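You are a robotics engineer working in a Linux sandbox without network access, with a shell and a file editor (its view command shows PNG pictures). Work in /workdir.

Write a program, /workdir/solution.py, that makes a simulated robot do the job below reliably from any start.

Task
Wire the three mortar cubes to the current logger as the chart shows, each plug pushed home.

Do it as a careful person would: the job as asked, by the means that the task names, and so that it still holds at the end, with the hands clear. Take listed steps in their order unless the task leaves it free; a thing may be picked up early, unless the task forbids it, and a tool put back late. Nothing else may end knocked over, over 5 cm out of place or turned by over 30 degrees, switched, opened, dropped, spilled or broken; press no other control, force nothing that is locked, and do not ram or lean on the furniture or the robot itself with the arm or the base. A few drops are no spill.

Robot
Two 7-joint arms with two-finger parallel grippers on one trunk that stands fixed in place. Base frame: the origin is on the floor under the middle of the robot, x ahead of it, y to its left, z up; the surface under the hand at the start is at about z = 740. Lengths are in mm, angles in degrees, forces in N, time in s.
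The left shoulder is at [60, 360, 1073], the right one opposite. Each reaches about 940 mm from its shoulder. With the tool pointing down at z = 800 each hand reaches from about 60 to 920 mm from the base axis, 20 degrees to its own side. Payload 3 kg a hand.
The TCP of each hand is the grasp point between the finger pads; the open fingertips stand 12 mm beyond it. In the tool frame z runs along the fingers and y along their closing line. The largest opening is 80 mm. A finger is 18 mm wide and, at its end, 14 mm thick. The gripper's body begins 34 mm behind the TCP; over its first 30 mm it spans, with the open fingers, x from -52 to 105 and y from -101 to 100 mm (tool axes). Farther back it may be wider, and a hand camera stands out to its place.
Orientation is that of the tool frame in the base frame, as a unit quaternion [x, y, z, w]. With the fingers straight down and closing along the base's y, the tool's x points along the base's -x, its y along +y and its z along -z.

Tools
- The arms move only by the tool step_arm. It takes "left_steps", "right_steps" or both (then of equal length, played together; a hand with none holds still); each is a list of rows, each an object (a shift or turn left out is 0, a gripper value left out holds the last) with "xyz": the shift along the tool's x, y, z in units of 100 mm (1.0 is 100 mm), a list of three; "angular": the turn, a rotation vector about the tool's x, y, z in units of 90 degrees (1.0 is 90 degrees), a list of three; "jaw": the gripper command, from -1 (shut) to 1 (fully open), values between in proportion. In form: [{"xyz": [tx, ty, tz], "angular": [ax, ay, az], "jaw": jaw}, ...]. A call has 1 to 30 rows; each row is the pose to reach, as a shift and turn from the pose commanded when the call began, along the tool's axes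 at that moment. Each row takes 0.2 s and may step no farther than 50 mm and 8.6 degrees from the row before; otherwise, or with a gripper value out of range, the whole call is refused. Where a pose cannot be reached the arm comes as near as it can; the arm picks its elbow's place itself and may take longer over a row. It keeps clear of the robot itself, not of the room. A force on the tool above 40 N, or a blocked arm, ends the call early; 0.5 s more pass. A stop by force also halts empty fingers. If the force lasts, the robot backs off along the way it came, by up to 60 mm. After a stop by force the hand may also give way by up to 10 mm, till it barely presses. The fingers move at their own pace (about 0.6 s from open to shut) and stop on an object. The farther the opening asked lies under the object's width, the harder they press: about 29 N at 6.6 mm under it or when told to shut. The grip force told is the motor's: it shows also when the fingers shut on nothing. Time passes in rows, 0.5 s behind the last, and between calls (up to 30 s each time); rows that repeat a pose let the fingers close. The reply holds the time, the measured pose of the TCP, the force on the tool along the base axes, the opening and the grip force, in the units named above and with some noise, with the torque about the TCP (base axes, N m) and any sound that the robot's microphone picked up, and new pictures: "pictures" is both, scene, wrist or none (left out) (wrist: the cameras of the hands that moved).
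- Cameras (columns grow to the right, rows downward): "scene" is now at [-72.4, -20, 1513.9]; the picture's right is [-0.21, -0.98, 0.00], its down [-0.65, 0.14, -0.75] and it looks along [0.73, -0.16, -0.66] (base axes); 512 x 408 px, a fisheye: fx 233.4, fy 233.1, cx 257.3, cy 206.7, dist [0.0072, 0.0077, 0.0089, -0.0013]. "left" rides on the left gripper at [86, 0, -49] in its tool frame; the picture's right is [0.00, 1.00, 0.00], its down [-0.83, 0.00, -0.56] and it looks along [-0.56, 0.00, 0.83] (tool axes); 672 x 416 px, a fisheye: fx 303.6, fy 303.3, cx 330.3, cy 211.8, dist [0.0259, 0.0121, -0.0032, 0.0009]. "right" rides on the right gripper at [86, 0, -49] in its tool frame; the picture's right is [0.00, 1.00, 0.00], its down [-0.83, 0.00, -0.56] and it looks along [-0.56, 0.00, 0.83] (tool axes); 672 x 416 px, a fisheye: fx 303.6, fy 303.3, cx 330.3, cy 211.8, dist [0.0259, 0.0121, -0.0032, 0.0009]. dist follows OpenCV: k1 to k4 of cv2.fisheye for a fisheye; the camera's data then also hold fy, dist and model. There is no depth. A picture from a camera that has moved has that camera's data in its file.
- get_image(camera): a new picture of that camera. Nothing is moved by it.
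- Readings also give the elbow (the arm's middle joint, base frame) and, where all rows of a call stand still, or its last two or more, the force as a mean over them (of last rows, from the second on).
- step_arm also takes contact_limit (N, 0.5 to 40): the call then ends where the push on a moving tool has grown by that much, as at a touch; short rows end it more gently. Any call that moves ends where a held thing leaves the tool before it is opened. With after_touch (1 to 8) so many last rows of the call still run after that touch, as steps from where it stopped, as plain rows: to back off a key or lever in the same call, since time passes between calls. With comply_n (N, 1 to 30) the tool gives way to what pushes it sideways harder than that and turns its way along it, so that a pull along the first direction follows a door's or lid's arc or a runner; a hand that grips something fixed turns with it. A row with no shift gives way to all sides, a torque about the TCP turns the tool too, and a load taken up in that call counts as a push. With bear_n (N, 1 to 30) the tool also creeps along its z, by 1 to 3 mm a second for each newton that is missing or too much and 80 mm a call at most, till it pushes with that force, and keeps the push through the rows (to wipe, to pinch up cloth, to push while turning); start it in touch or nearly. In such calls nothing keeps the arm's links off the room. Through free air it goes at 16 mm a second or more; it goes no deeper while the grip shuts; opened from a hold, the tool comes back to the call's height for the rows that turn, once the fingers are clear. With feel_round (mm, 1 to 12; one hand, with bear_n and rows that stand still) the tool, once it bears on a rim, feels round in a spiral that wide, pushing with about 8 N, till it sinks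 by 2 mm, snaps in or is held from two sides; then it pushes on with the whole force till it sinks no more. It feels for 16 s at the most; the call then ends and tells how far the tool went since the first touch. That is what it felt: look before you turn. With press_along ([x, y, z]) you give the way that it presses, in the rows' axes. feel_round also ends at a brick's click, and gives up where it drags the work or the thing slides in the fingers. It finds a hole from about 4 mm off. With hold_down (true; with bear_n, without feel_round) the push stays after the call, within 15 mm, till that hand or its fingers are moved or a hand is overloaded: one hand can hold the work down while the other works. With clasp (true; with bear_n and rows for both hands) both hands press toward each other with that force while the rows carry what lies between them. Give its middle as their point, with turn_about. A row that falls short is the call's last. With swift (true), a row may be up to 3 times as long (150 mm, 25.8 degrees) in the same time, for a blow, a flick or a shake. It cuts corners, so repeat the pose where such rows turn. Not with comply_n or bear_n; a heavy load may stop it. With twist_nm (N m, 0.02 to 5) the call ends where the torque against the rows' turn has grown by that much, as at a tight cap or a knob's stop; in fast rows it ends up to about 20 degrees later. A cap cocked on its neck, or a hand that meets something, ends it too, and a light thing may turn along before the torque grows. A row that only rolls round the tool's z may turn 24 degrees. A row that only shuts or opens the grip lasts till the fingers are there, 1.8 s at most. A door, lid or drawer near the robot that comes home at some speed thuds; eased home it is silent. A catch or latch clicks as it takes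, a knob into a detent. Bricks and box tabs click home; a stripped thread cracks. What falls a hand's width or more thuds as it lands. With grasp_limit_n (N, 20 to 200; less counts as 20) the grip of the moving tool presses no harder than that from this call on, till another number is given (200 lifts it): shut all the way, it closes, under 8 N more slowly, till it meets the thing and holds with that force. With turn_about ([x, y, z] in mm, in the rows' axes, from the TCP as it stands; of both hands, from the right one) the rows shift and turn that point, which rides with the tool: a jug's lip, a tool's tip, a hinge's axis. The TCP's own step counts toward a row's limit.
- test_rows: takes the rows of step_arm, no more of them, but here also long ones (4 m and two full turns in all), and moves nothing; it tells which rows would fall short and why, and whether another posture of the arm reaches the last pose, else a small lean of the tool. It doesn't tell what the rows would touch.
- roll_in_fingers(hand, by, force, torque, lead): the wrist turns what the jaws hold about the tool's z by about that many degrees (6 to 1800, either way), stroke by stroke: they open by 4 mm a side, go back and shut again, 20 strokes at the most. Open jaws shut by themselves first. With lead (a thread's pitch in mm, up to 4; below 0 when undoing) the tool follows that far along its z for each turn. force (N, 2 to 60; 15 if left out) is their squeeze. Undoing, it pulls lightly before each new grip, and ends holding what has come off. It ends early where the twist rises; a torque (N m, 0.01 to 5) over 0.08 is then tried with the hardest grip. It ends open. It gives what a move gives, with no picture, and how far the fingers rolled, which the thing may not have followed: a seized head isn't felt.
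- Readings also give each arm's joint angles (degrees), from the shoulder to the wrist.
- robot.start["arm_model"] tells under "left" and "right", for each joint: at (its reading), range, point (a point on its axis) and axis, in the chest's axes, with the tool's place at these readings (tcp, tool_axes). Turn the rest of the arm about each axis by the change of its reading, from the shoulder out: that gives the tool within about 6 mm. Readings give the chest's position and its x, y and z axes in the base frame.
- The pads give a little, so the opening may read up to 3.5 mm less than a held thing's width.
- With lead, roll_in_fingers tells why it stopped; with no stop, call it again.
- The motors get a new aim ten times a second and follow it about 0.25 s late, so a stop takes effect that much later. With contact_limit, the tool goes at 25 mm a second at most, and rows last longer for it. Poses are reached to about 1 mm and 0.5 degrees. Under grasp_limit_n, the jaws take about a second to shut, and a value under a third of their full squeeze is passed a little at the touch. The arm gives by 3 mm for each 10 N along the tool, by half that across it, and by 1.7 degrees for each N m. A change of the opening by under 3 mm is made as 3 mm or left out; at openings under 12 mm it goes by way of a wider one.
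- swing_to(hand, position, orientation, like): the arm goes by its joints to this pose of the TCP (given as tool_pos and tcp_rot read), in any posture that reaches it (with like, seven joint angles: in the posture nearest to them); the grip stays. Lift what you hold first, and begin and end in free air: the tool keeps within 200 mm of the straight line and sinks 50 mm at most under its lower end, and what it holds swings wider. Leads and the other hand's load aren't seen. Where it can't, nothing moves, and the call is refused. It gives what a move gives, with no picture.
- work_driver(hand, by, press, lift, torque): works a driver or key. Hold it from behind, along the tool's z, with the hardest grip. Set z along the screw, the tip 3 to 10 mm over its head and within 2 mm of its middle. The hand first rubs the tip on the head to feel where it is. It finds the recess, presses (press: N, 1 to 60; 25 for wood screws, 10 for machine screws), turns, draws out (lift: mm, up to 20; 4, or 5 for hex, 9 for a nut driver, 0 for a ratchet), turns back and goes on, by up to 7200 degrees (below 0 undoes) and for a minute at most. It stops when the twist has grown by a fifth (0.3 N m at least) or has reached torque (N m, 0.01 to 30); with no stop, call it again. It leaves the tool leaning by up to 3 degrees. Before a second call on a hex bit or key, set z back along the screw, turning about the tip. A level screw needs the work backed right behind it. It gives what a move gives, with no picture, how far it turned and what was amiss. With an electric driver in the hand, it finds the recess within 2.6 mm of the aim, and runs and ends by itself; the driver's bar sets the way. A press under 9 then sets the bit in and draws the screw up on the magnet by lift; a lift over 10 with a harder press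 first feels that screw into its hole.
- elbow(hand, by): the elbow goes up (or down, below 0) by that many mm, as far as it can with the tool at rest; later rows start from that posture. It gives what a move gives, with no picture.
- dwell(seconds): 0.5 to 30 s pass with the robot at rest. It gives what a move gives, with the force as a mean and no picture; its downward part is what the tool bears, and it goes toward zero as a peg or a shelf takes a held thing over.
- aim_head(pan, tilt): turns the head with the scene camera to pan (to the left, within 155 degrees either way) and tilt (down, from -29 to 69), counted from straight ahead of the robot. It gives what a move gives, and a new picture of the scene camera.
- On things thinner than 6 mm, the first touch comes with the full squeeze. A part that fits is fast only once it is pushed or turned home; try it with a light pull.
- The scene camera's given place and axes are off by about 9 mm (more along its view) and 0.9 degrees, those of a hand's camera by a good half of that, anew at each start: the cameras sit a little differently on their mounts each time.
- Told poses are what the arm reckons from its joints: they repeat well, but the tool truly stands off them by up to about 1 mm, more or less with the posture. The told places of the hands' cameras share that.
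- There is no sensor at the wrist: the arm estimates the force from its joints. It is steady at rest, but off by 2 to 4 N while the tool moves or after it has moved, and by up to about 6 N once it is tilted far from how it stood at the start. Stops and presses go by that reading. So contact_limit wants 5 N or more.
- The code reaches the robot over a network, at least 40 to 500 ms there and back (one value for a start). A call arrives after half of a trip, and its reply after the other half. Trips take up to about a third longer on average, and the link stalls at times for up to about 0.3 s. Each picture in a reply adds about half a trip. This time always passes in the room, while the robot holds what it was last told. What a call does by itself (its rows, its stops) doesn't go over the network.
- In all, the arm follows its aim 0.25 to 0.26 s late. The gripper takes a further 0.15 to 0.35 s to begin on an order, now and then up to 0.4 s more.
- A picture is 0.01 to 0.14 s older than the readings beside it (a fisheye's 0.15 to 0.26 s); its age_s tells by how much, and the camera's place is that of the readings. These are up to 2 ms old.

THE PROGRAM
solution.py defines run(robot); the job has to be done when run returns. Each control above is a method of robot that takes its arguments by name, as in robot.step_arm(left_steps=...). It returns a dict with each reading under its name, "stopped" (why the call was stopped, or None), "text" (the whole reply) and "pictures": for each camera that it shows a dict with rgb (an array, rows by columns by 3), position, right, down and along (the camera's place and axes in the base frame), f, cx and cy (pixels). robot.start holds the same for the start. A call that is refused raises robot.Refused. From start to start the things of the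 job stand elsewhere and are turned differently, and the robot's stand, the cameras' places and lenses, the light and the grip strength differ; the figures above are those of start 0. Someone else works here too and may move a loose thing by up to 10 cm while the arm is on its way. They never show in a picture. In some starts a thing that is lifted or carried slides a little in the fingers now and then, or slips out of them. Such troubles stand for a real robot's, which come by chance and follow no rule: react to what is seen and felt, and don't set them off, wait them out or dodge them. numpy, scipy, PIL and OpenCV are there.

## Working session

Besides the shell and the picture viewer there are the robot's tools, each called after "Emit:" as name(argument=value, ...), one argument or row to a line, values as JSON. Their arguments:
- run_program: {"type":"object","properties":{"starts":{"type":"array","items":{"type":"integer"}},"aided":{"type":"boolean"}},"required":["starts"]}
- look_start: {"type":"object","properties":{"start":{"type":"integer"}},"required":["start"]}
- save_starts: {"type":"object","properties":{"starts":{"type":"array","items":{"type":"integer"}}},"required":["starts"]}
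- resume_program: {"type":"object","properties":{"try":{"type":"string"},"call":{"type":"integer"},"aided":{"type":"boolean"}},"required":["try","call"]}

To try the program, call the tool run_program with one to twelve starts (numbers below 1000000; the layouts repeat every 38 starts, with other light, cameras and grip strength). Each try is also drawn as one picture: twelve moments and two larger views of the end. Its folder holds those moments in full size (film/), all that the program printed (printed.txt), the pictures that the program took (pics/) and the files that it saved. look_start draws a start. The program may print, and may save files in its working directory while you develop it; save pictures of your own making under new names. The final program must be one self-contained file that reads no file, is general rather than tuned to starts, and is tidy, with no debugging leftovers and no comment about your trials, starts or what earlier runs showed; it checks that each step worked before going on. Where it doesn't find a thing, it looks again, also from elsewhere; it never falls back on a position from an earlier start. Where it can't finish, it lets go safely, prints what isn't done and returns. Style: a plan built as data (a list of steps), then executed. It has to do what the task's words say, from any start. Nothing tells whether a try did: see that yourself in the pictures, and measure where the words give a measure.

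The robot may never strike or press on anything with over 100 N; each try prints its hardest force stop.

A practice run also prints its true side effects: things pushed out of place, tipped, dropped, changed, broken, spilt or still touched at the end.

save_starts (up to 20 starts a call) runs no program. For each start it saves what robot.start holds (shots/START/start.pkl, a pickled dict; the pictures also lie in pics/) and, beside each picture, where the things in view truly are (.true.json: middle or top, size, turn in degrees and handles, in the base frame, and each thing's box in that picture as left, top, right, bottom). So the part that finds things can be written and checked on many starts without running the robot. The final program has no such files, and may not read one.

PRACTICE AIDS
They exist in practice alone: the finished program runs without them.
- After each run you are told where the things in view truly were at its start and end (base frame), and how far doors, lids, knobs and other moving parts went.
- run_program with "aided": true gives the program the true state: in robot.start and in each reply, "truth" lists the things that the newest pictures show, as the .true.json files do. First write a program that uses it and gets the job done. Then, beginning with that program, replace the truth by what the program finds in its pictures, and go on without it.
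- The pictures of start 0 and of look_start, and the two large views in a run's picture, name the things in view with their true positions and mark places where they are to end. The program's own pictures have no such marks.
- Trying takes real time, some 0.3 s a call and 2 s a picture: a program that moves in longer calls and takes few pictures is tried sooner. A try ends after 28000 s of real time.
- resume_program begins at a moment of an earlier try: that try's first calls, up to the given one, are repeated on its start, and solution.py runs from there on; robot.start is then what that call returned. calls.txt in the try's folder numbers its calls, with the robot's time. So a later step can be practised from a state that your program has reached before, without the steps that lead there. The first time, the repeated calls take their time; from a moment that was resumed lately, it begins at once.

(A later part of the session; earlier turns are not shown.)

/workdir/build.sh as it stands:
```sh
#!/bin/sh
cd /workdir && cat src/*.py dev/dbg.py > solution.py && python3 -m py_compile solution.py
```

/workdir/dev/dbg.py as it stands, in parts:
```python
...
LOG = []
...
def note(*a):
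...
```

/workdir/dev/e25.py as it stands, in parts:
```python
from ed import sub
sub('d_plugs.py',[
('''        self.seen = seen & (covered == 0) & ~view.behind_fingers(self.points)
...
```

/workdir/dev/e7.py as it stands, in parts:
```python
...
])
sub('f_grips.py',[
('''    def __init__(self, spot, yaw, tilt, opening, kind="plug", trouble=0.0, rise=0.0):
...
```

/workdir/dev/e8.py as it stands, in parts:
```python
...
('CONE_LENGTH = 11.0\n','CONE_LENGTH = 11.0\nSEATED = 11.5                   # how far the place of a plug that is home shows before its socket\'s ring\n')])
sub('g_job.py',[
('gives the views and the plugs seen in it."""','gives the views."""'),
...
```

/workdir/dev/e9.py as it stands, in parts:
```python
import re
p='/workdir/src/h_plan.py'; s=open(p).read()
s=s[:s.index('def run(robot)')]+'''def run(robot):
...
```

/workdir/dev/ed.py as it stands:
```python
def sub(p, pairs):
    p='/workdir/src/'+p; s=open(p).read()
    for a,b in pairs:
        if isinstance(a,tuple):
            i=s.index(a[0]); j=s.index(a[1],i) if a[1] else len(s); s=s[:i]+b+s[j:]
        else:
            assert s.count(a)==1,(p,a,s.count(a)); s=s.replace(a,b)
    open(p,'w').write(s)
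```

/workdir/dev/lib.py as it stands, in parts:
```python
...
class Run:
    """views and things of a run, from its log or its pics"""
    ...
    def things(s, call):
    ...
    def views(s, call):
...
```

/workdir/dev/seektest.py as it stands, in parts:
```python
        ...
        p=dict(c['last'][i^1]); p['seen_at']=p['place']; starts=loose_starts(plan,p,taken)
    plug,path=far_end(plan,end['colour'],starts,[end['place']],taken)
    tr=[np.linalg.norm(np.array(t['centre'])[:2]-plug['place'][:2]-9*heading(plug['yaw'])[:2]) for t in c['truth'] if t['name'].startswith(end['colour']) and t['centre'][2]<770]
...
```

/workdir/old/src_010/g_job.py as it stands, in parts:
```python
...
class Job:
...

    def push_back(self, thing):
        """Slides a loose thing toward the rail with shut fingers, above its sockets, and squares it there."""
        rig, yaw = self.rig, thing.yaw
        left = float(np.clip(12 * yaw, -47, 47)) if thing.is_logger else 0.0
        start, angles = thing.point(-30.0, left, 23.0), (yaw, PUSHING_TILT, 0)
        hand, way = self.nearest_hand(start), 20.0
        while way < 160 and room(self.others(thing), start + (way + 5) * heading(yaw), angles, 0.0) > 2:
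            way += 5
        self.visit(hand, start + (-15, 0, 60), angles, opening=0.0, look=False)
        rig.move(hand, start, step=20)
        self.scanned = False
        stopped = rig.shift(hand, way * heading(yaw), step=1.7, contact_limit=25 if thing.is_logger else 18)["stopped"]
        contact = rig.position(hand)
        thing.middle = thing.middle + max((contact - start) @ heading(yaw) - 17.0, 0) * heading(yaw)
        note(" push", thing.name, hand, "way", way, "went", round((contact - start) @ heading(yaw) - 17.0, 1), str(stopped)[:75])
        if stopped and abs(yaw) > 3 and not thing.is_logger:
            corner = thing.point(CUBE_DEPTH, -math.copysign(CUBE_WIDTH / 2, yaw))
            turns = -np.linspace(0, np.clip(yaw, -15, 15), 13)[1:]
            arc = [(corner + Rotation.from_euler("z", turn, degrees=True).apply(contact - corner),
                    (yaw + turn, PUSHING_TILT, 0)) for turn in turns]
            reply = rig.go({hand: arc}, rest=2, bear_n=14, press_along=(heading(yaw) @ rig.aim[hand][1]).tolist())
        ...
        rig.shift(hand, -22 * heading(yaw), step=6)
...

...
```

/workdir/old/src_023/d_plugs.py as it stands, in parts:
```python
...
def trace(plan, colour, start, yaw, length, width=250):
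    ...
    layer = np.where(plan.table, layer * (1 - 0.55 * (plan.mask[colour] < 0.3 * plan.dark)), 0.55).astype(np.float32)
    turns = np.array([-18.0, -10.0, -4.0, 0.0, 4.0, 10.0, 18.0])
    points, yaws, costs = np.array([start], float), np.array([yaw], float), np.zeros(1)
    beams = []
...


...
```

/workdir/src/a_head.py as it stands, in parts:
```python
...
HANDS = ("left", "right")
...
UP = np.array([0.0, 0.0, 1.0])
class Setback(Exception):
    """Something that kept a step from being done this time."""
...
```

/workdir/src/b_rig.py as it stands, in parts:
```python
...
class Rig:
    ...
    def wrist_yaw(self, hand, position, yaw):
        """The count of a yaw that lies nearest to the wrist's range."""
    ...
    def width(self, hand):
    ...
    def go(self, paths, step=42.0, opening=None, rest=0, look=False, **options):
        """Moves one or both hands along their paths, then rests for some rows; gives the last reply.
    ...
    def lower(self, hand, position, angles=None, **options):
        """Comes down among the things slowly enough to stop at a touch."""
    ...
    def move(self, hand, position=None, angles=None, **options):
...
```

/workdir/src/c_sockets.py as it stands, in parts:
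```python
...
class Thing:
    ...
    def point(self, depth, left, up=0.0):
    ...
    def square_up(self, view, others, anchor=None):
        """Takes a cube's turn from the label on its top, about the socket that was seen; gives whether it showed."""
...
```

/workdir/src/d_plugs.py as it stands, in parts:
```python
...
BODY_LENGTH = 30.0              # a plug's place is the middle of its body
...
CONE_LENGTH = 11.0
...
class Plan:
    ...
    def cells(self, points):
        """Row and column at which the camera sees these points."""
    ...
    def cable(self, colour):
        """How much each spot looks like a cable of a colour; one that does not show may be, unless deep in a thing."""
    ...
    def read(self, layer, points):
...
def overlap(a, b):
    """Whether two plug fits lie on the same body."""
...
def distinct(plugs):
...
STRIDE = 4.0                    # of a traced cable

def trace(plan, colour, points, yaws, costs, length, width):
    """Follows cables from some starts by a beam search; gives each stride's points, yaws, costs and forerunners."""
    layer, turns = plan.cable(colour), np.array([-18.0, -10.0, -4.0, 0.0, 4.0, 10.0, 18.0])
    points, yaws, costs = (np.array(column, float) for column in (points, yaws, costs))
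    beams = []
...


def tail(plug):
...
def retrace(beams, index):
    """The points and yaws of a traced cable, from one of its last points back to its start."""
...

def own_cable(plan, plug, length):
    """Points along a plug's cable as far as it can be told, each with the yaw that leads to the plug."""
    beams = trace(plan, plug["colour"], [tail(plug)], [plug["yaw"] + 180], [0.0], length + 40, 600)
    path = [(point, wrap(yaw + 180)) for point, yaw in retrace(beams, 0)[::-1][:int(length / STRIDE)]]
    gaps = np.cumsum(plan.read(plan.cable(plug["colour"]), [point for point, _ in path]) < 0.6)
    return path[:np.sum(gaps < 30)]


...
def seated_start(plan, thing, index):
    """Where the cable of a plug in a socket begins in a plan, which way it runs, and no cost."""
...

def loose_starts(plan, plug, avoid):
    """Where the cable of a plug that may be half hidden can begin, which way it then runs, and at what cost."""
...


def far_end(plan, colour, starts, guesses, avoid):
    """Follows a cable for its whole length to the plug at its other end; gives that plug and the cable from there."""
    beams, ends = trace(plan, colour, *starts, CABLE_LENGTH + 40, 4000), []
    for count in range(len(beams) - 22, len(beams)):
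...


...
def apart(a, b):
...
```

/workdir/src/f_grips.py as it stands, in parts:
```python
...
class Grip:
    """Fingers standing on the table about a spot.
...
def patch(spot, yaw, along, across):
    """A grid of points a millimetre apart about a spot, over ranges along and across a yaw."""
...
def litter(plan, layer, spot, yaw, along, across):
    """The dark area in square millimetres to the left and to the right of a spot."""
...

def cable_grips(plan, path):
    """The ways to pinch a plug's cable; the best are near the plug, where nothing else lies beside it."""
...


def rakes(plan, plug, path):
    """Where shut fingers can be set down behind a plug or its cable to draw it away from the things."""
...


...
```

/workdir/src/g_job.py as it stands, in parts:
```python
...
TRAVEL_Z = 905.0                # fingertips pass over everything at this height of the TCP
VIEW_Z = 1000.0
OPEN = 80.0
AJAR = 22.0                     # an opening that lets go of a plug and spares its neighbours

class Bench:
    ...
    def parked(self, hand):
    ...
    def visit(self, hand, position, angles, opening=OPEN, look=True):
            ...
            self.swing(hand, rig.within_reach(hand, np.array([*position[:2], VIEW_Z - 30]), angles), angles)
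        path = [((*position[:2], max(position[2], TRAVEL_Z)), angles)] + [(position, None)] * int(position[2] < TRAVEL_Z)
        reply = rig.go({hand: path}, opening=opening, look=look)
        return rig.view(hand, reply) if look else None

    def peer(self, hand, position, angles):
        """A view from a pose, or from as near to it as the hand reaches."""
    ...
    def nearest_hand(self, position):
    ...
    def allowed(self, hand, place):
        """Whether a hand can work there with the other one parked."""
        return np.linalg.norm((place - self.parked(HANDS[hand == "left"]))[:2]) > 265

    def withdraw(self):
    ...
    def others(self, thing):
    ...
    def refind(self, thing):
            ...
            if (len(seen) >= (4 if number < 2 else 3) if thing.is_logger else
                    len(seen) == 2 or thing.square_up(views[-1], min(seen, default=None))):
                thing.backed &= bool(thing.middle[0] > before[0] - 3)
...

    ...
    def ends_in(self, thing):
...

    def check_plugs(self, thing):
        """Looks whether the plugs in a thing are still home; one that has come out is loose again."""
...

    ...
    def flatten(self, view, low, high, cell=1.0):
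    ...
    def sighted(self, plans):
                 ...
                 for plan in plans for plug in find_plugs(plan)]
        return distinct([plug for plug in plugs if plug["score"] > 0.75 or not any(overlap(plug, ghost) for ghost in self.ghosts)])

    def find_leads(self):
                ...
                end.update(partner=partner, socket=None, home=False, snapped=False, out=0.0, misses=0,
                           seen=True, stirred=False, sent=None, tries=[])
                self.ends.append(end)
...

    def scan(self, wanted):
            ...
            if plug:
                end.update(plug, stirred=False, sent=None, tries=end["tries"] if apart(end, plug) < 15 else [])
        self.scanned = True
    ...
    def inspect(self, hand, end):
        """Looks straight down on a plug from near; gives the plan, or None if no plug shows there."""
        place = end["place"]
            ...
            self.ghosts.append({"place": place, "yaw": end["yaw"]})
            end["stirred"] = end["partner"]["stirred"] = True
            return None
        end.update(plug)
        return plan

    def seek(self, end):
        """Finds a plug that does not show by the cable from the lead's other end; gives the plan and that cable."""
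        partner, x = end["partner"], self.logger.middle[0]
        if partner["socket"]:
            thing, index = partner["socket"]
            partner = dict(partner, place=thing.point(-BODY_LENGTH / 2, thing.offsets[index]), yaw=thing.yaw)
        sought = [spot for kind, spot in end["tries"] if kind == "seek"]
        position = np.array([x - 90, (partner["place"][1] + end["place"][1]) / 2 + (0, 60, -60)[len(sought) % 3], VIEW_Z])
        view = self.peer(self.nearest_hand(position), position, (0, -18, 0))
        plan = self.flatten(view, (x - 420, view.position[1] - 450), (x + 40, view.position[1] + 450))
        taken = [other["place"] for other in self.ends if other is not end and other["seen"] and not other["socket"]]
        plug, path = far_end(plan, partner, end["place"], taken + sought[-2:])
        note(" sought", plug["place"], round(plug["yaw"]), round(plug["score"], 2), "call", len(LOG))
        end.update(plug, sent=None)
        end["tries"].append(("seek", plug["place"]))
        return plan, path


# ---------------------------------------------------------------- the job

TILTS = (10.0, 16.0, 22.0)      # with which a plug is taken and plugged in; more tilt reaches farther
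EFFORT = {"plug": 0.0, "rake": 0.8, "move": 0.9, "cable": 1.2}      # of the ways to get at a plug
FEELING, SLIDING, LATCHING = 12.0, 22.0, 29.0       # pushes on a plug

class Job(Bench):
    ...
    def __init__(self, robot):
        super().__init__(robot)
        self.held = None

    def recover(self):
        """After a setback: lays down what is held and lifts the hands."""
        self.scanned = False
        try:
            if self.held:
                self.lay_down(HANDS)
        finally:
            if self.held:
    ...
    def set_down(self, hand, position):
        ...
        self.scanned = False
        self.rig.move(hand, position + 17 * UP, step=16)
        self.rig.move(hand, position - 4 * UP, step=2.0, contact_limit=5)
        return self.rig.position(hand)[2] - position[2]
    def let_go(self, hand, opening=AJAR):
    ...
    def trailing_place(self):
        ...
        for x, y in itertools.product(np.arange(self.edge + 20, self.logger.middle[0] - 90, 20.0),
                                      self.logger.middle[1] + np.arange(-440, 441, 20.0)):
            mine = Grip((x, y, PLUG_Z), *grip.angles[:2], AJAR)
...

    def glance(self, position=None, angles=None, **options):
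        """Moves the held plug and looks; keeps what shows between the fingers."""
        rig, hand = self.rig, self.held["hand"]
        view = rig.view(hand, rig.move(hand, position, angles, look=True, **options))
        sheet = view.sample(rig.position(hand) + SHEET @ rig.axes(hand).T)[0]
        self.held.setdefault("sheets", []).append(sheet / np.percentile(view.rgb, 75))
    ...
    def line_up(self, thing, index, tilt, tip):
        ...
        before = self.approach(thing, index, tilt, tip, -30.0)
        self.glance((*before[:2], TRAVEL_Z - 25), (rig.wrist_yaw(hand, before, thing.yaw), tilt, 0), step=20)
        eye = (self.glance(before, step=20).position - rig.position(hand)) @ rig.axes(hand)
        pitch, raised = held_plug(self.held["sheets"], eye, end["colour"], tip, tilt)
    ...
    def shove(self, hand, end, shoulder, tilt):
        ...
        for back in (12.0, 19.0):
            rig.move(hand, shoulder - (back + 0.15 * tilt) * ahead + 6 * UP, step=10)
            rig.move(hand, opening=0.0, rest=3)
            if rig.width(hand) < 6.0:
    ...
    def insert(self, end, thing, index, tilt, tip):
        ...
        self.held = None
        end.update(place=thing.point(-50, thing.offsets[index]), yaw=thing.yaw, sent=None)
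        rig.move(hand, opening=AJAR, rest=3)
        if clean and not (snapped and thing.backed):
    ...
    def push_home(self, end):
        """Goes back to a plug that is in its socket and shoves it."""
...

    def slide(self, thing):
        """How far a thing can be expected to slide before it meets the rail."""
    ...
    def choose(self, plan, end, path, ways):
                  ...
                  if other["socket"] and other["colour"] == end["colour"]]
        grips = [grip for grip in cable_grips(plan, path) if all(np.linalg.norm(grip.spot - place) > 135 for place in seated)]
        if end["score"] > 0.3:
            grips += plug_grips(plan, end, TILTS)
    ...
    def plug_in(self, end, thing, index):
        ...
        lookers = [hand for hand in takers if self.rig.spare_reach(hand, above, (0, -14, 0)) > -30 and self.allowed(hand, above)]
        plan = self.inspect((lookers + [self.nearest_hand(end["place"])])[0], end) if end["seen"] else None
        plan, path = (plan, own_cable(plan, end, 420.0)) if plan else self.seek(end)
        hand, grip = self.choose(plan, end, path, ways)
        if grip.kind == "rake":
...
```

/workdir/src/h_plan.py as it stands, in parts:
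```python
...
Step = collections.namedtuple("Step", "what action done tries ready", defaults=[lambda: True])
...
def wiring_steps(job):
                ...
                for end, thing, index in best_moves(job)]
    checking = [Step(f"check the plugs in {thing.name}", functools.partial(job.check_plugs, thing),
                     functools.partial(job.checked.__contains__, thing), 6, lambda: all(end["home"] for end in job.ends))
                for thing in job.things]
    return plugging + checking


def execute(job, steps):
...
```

View /workdir/dev/m0.png

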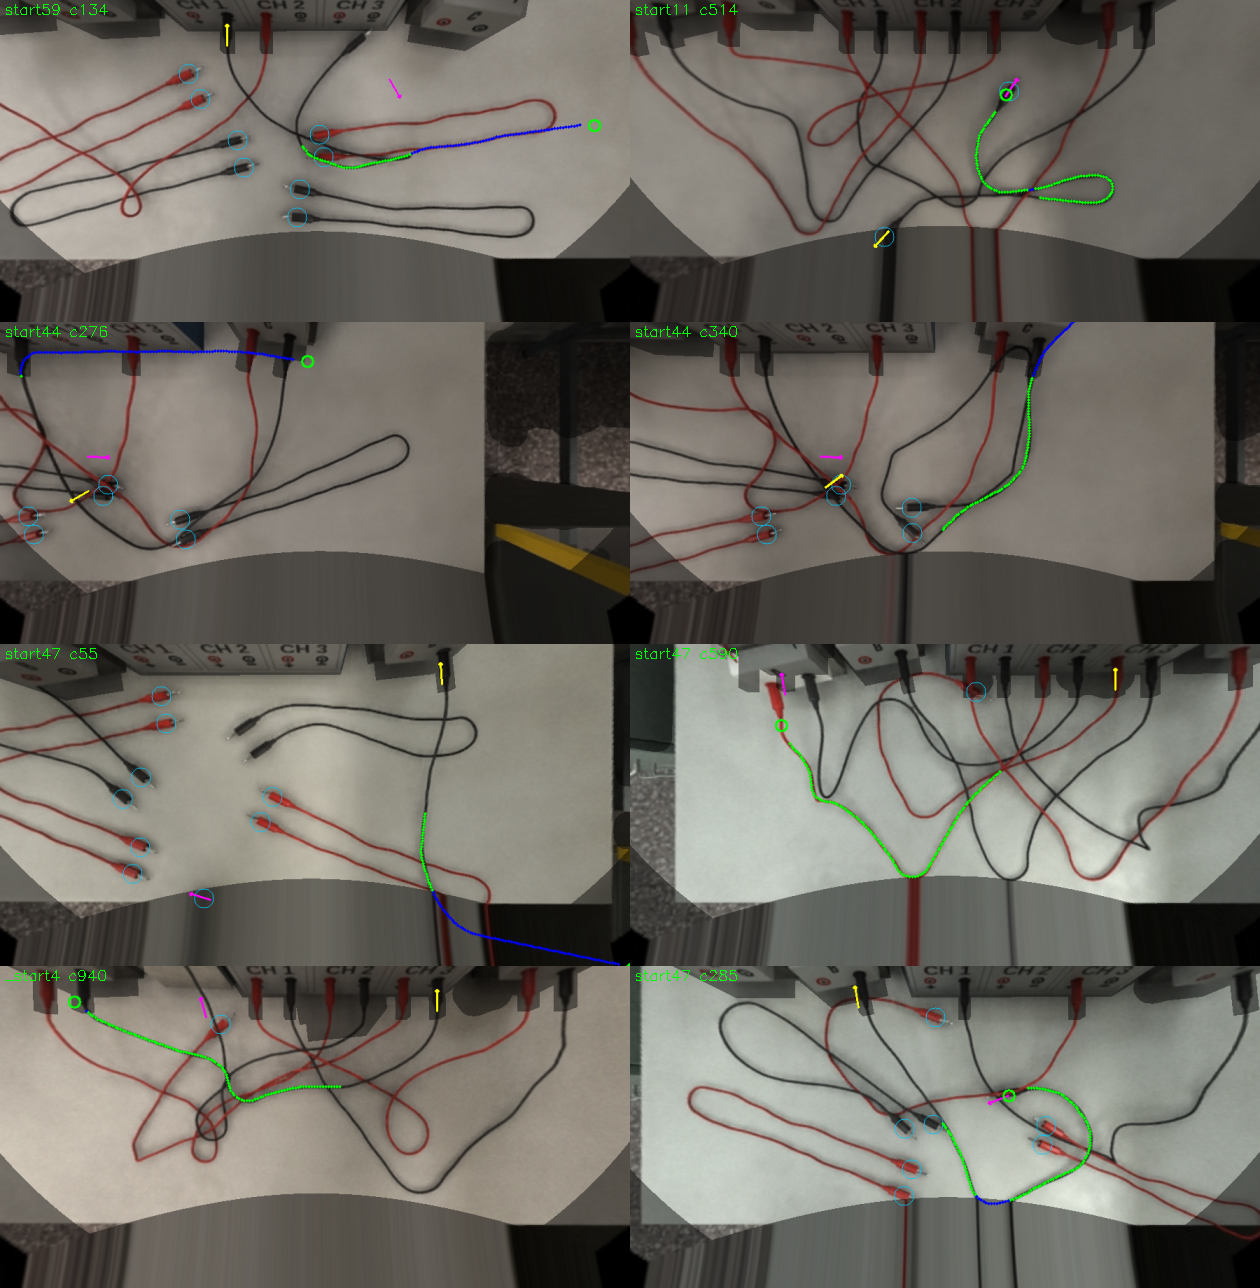

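```bash
cd /workdir/dev; cat > e26.py <<'EOF'
from ed import sub
sub('d_plugs.py',[
('''def trace(plan, colour, points, yaws, costs, length, width):''','''def trace(plan, layer, points, yaws, costs, length, width):'''),
('''    layer, turns = plan.cable(colour), np.array([-18.0, -10.0, -4.0, 0.0, 4.0, 10.0, 18.0])
''','''    turns = np.array([-18.0, -10.0, -4.0, 0.0, 4.0, 10.0, 18.0])
'''),
('''def own_cable(plan, plug, length):''','''def own_cable(plan, layer, plug, length):'''),
('''trace(plan, plug["colour"], [tail(plug)]''','''trace(plan, layer, [tail(plug)]'''),
('''plan.read(plan.cable(plug["colour"]), [point''','''plan.read(layer, [point'''),
('''def far_end(plan, colour, starts, guesses, avoid):''','''def far_end(plan, layer, colour, starts, guesses, avoid):'''),
('''trace(plan, colour, *starts,''','''trace(plan, layer, *starts,'''),
('''def loose_starts(plan''','''def free_cables(plan, colour, sockets):
    """The cables of a colour in a plan, without those that come from these sockets, as far as that is sure."""
    layer = plan.cable(colour)
    for socket in sockets:
        path = retrace(trace(plan, plan.cable(colour), *seated_start(plan, *socket), 200.0, 300), 0)[10:]
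        line = plan.cells([point for point, _ in path])[:, ::-1].round().astype(np.int32)
        cv2.polylines(layer, [line], False, 0.0, int(7 / plan.cell))
    return layer


def loose_starts(plan'''),
])
sub('f_grips.py',[
(('''def cable_grips(''','''def rakes('''),
'''def cable_grips(plan, colour, path):
    """The ways to pinch a plug's cable where it shows; the best are near the plug, with nothing else beside it."""
    shown = np.where(plan.table, plan.cable(colour), 0.0)
    return [Grip(spot, yaw, 4.0, 15.0, "cable", length=BODY_LENGTH / 2 + CONE_LENGTH + STRIDE * (number + 1),
                 trouble=STRIDE * number / 130 + litter(plan, plan.dark, spot, yaw, (-11, 11), (5.5, 22)).sum() / 12)
            for number, (spot, yaw) in enumerate(path)
            if number % 2 == 0 and plan.read(shown, patch(spot, yaw, (-9, 9), (-2, 2))).max(1).mean() > 0.7]


'''),
])
sub('g_job.py',[
('''VIEW_Z = 1000.0
''','''VIEW_Z = 1000.0
HALF_WIDTH = 410.0              # how far to either side of the logger a hand stays over the table
'''),
('''        path = [((*position[:2], max(position[2], TRAVEL_Z)), angles)] + [(position, None)] * int(position[2] < TRAVEL_Z)
        reply = rig.go({hand: path}, opening=opening, look=look)
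''','''        low = position[2] < TRAVEL_Z
        reply = rig.move(hand, (*position[:2], max(position[2], TRAVEL_Z)), angles, opening=opening, look=look and not low)
        if low:
            reply = rig.lower(hand, position, look=look)
'''),
('''        """Whether a hand can work there with the other one parked."""
        return np.linalg.norm((place - self.parked(HANDS[hand == "left"]))[:2]) > 265
''','''        """Whether a hand can work there: over the table, and with the other one parked."""
        return (abs(place[1] - self.logger.first_middle[1]) < HALF_WIDTH
                and np.linalg.norm((place - self.parked(HANDS[hand == "left"]))[:2]) > 265)
'''),
('''thing.square_up(views[-1], min(seen, default=None))''','''thing.square_up(views[-1], self.others(thing), min(seen, default=None))'''),
('''                           seen=True, stirred=False, sent=None, tries=[])''','''                           seen=True, seen_at=end["place"], stirred=False, sent=None, tries=[])'''),
('''                end.update(plug, stirred=False, sent=None, tries=end["tries"] if apart(end, plug) < 15 else [])''',
'''                tries = end["tries"] if apart(end, plug) < 15 else []
                end.update(plug, seen_at=plug["place"], stirred=False, sent=None, tries=tries)'''),
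('''        """Looks straight down on a plug from near; gives the plan, or None if no plug shows there."""''',
'''        """Looks straight down on a plug from near; gives the plan and the plug's cable."""'''),
(('''            end["stirred"] = end["partner"]["stirred"] = True
            return None''','''

# ---------------------------------------------------------------- the job'''),
'''            end["stirred"] = end["partner"]["stirred"] = True
            raise Setback("a plug was not where it had been seen")
        end.update(plug)
        return plan, own_cable(plan, self.cables_for(plan, end), end, 420.0)

    def cables_for(self, plan, end):
        """The cables in a plan that can belong to a lead."""
        strangers = [other for other in self.ends if other["colour"] == end["colour"] and other is not end["partner"]]
        return free_cables(plan, end["colour"], [other["socket"] for other in strangers if other["socket"]])

    def seek(self, end):
        """Finds a plug that does not show by the cable from the lead's other end; gives the plan and that cable."""
        partner, x = end["partner"], self.logger.middle[0]
        sought = [spot for kind, spot in end["tries"] if kind == "seek"]
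        y = (partner["place"][1] + end["seen_at"][1]) / 2 + (0, 90, -90)[len(sought) % 3]
        position = np.array([x - 140, y, VIEW_Z + 60])
        view = self.peer(self.nearest_hand(position), position, (0, -18, 0))
        plan = self.flatten(view, (x - 420, view.position[1] - 480), (x + 40, view.position[1] + 480))
        taken = [other["place"] for other in self.ends
                 if other["seen"] and not other["socket"] and other["colour"] == end["colour"] and other is not partner]
        starts = seated_start(plan, *partner["socket"]) if partner["socket"] else loose_starts(plan, partner, taken)
        guesses = [end["seen_at"]] + ([end["sent"]["place"]] if end["sent"] else [])
        plug, path = far_end(plan, self.cables_for(plan, end), end["colour"], starts, guesses, taken + sought[-2:])
        note(" sought", plug["place"], round(plug["yaw"]), round(plug["score"], 2), "call", len(LOG))
        end.update(plug)
        end["tries"].append(("seek", plug["place"]))
        return plan, path
'''),
('''        """After a setback: lays down what is held and lifts the hands."""''','''        """After a setback: lays down what is held, opens the fingers whatever they may hold, and lifts the hands."""'''),
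('''            if self.held:
                self.let_go(self.held["hand"])
''','''            self.held = None
            for hand in HANDS:
                if self.rig.width(hand) < AJAR - 8:
                    self.let_go(hand)
'''),
('''        self.rig.move(hand, position + 17 * UP, step=16)
''','''        self.rig.move(hand, position + 12 * UP, step=18.0, contact_limit=9)
'''),
('''    def glance(self, position=None, angles=None, **options):
        """Moves the held plug and looks; keeps what shows between the fingers."""
        rig, hand = self.rig, self.held["hand"]
        view = rig.view(hand, rig.move(hand, position, angles, look=True, **options))
''','''    def glance(self, position=None, angles=None):
        """Lowers the held plug and looks; keeps what shows between the fingers."""
        rig, hand = self.rig, self.held["hand"]
        view = rig.view(hand, rig.lower(hand, position, angles, look=True))
'''),
('''(rig.wrist_yaw(hand, before, thing.yaw), tilt, 0), step=20)''','''(rig.wrist_yaw(hand, before, thing.yaw), tilt, 0))'''),
('''self.glance(before, step=20)''','''self.glance(before)'''),
('''            rig.move(hand, shoulder - (back + 0.15 * tilt) * ahead + 6 * UP, step=10)
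''','''            rig.lower(hand, shoulder - (back + 0.15 * tilt) * ahead + 6 * UP)
'''),
('''        grips = [grip for grip in cable_grips(plan, path) if all(np.linalg.norm(grip.spot - place) > 135 for place in seated)]
''','''        grips = [grip for grip in cable_grips(plan, end["colour"], path)
                 if all(np.linalg.norm(grip.spot - place) > 135 for place in seated)]
'''),
('''        plan = self.inspect((lookers + [self.nearest_hand(end["place"])])[0], end) if end["seen"] else None
        plan, path = (plan, own_cable(plan, end, 420.0)) if plan else self.seek(end)
''','''        plan, path = self.inspect((lookers + [self.nearest_hand(end["place"])])[0], end) if end["seen"] else self.seek(end)
'''),
('''    def slide(self, thing):''','''    def push_back(self, thing):
        """Sets a thing back against the rail by the plug in it that stands out farthest."""
        self.push_home(min(self.ends_in(thing), key=lambda end: thing.socket(end["socket"][1])[0]))

    def slide(self, thing):'''),
('''        end.update(place=thing.point(-50, thing.offsets[index]), yaw=thing.yaw, sent=None)
''','''        place = thing.point(-50, thing.offsets[index])
        end.update(place=place, seen_at=place, yaw=thing.yaw, sent=None)
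'''),
])
sub('h_plan.py',[
('''    checking = [Step(f"check the plugs in {thing.name}", functools.partial(job.check_plugs, thing),
                     functools.partial(job.checked.__contains__, thing), 6, lambda: all(end["home"] for end in job.ends))
                for thing in job.things]
    return plugging + checking
''','''    checking = [Step(f"check the plugs in {thing.name}", functools.partial(job.check_plugs, thing),
                     functools.partial(job.checked.__contains__, thing), 6, job.wired) for thing in job.things]
    tidying = [Step(f"set {thing.name} back", functools.partial(job.push_back, thing), thing.in_place, 3, job.wired)
               for thing in job.things]
    return plugging + checking + tidying
'''),
])
sub('g_job.py',[
('''    def check_plugs(self, thing):''','''    def wired(self):
        return all(end["home"] for end in self.ends)

    def check_plugs(self, thing):'''),
])
EOF
python3 e26.py; sed -i "s/plug,path=far_end(plan,end\['colour'\]/socks=[(T[e['socket'][0]],e['socket'][1]) for j,e in enumerate(c['ends']) if j!=i^1 and e['socket'] and e['colour']==end['colour']]\n    plug,path=far_end(plan,free_cables(plan,end['colour'],socks),end['colour']/" seektest.py; python3 seektest.py 11 12 15 30 2 5 17 0 13 14 28 29 18 10 1 3 4 6 7 9
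```

```text
11 023_start47 562 [686.2  76.3 745.5] -121 -0.02 err 1 1.9
12 023_start47 590 [696.  100.5 745.5] -112 -0.18 err 27 2.0
15 023_start47 653 [697.7 102.  745.5] -110 -0.07 err 29 2.0
30 017_start4 940 [865.3 279.6 745.5] 16 -1.5 err 999 2.1
2 023_start44 276 [ 556.1 -489.2  745.5] 23 -1.35 err 339 2.5
5 023_start44 340 [ 738.1 -445.3  745.5] -56 -1.5 err 413 2.1
17 023_start59 134 [ 520.9 -469.4  745.5] -96 -1.5 err 440 2.0
0 023_start44 248 [453.4 -60.8 745.5] -98 0.33 err 0 2.6
13 023_start47 608 [686.3  76.2 745.5] -118 -0.15 err 1 2.0
14 023_start47 626 [687.2  77.6 745.5] -121 0.35 err 2 2.2
28 017_start4 763 [751.  123.8 745.5] -95 0.39 err 1 1.9
29 017_start4 774 [750.4 124.2 745.5] -93 0.14 err 1 1.7
18 017_start11 514 [613.5 -78.3 745.5] -34 0.81 err 2 2.4
10 023_start47 285 [563.7 -28.4 745.5] 113 -0.24 err 106 2.1
1 023_start44 256 [473.4 -56.3 745.5] -99 0.39 err 12 2.4
3 023_start44 298 [454.4 -59.9 745.5] -96 0.36 err 2 2.3
4 023_start44 316 [472.6 -49.1 745.5] -104 0.2 err 19 2.2
6 023_start44 353 [474.2 -52.8 745.5] -98 0.38 err 16 2.1
7 023_start44 392 [453.7 -56.5 745.5] -106 0.31 err 2 2.2
9 023_start47 78 [366.7  -7.8 745.5] 110 -1.48 err 23 1.8
```

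View /workdir/dev/m0.png

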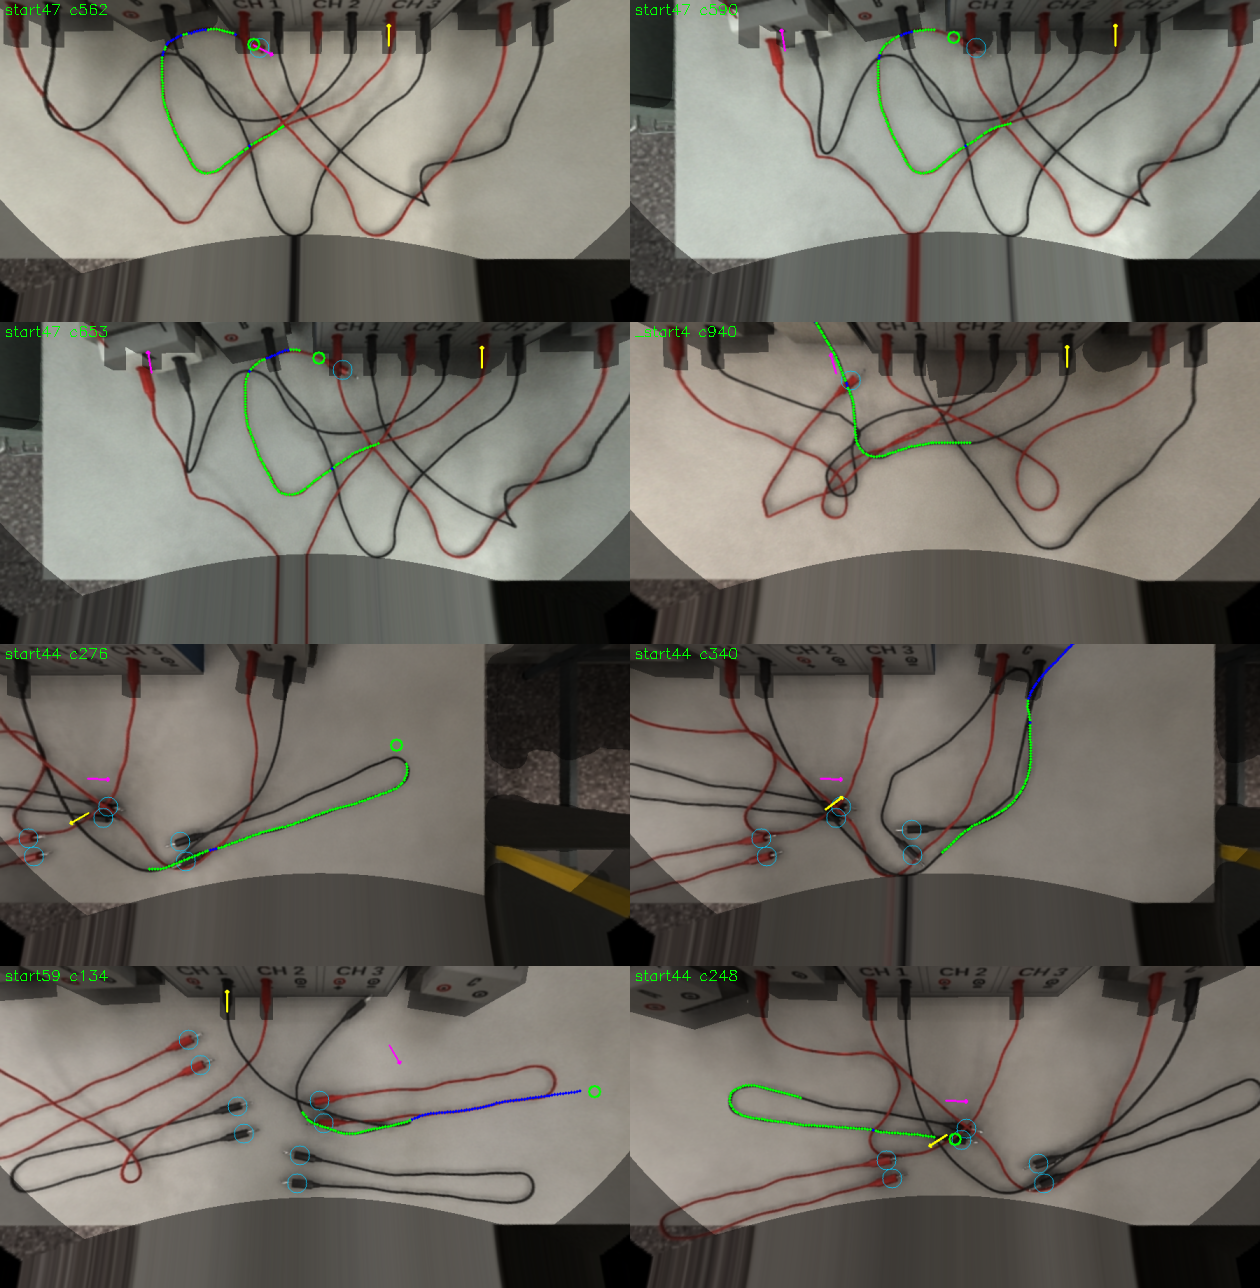

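```bash
cd /workdir/dev; cat > e27.py <<'EOF'
from ed import sub
sub('g_job.py',[
('''        return distinct([plug for plug in plugs if plug["score"] > 0.75 or not any(overlap(plug, ghost) for ghost in self.ghosts)])
''','''        return distinct([plug for plug in plugs if sum(overlap(plug, ghost) for ghost in self.ghosts) <= (plug["score"] > 0.75)])
'''),
('''np.arange(-440, 441, 20.0)''','''np.arange(-400, 401, 20.0)'''),
])
EOF
python3 e27.py; sed -i 's/^CAP = .*/CAP = 3200/' dbg.py; cd ..; ./build.sh; python3 -c "import solution" ; rm -f log.stream notes.txt; cd dev; python3 - <<'EOF'
# the wider label search on the views where cube A was lost, and on some ordinary ones
from lib import *
R=Run('023_start47')
for c in (762,763,764,765):
    T=R.things(c); A=[t for t in T if t.name=='cube A'][0]; v=R.views(c)[0]; t0=time.time(); m=A.middle
    print(c,A.square_up(v,[t for t in T if t is not A]),m,A.middle,round(A.yaw,1),round(time.time()-t0,2))
    B=[t for t in T if t.name=='cube B'][0]; m=B.middle; print('   B',B.square_up(v,[t for t in T if t is not B]),m,B.middle,round(B.yaw,1))
EOF
```

```text
762 True [710.7 325.  800. ] [660.2 309.8 800. ] 7.2 0.22
   B False [702.7 187.1 800. ] [702.7 187.1 800. ] 11.5
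763 True [710.7 325.  800. ] [659.1 310.7 800. ] 7.2 0.19
   B False [702.7 187.1 800. ] [702.7 187.1 800. ] 11.5
764 True [710.7 325.  800. ] [659.1 310.6 800. ] 6.2 0.19
   B True [702.7 187.1 800. ] [710.2 205.4 800. ] 0.5
765 True [710.7 325.  800. ] [659.1 310.6 800. ] 6.2 0.16
   B True [702.7 187.1 800. ] [710.1 206.3 800. ] -0.5
```

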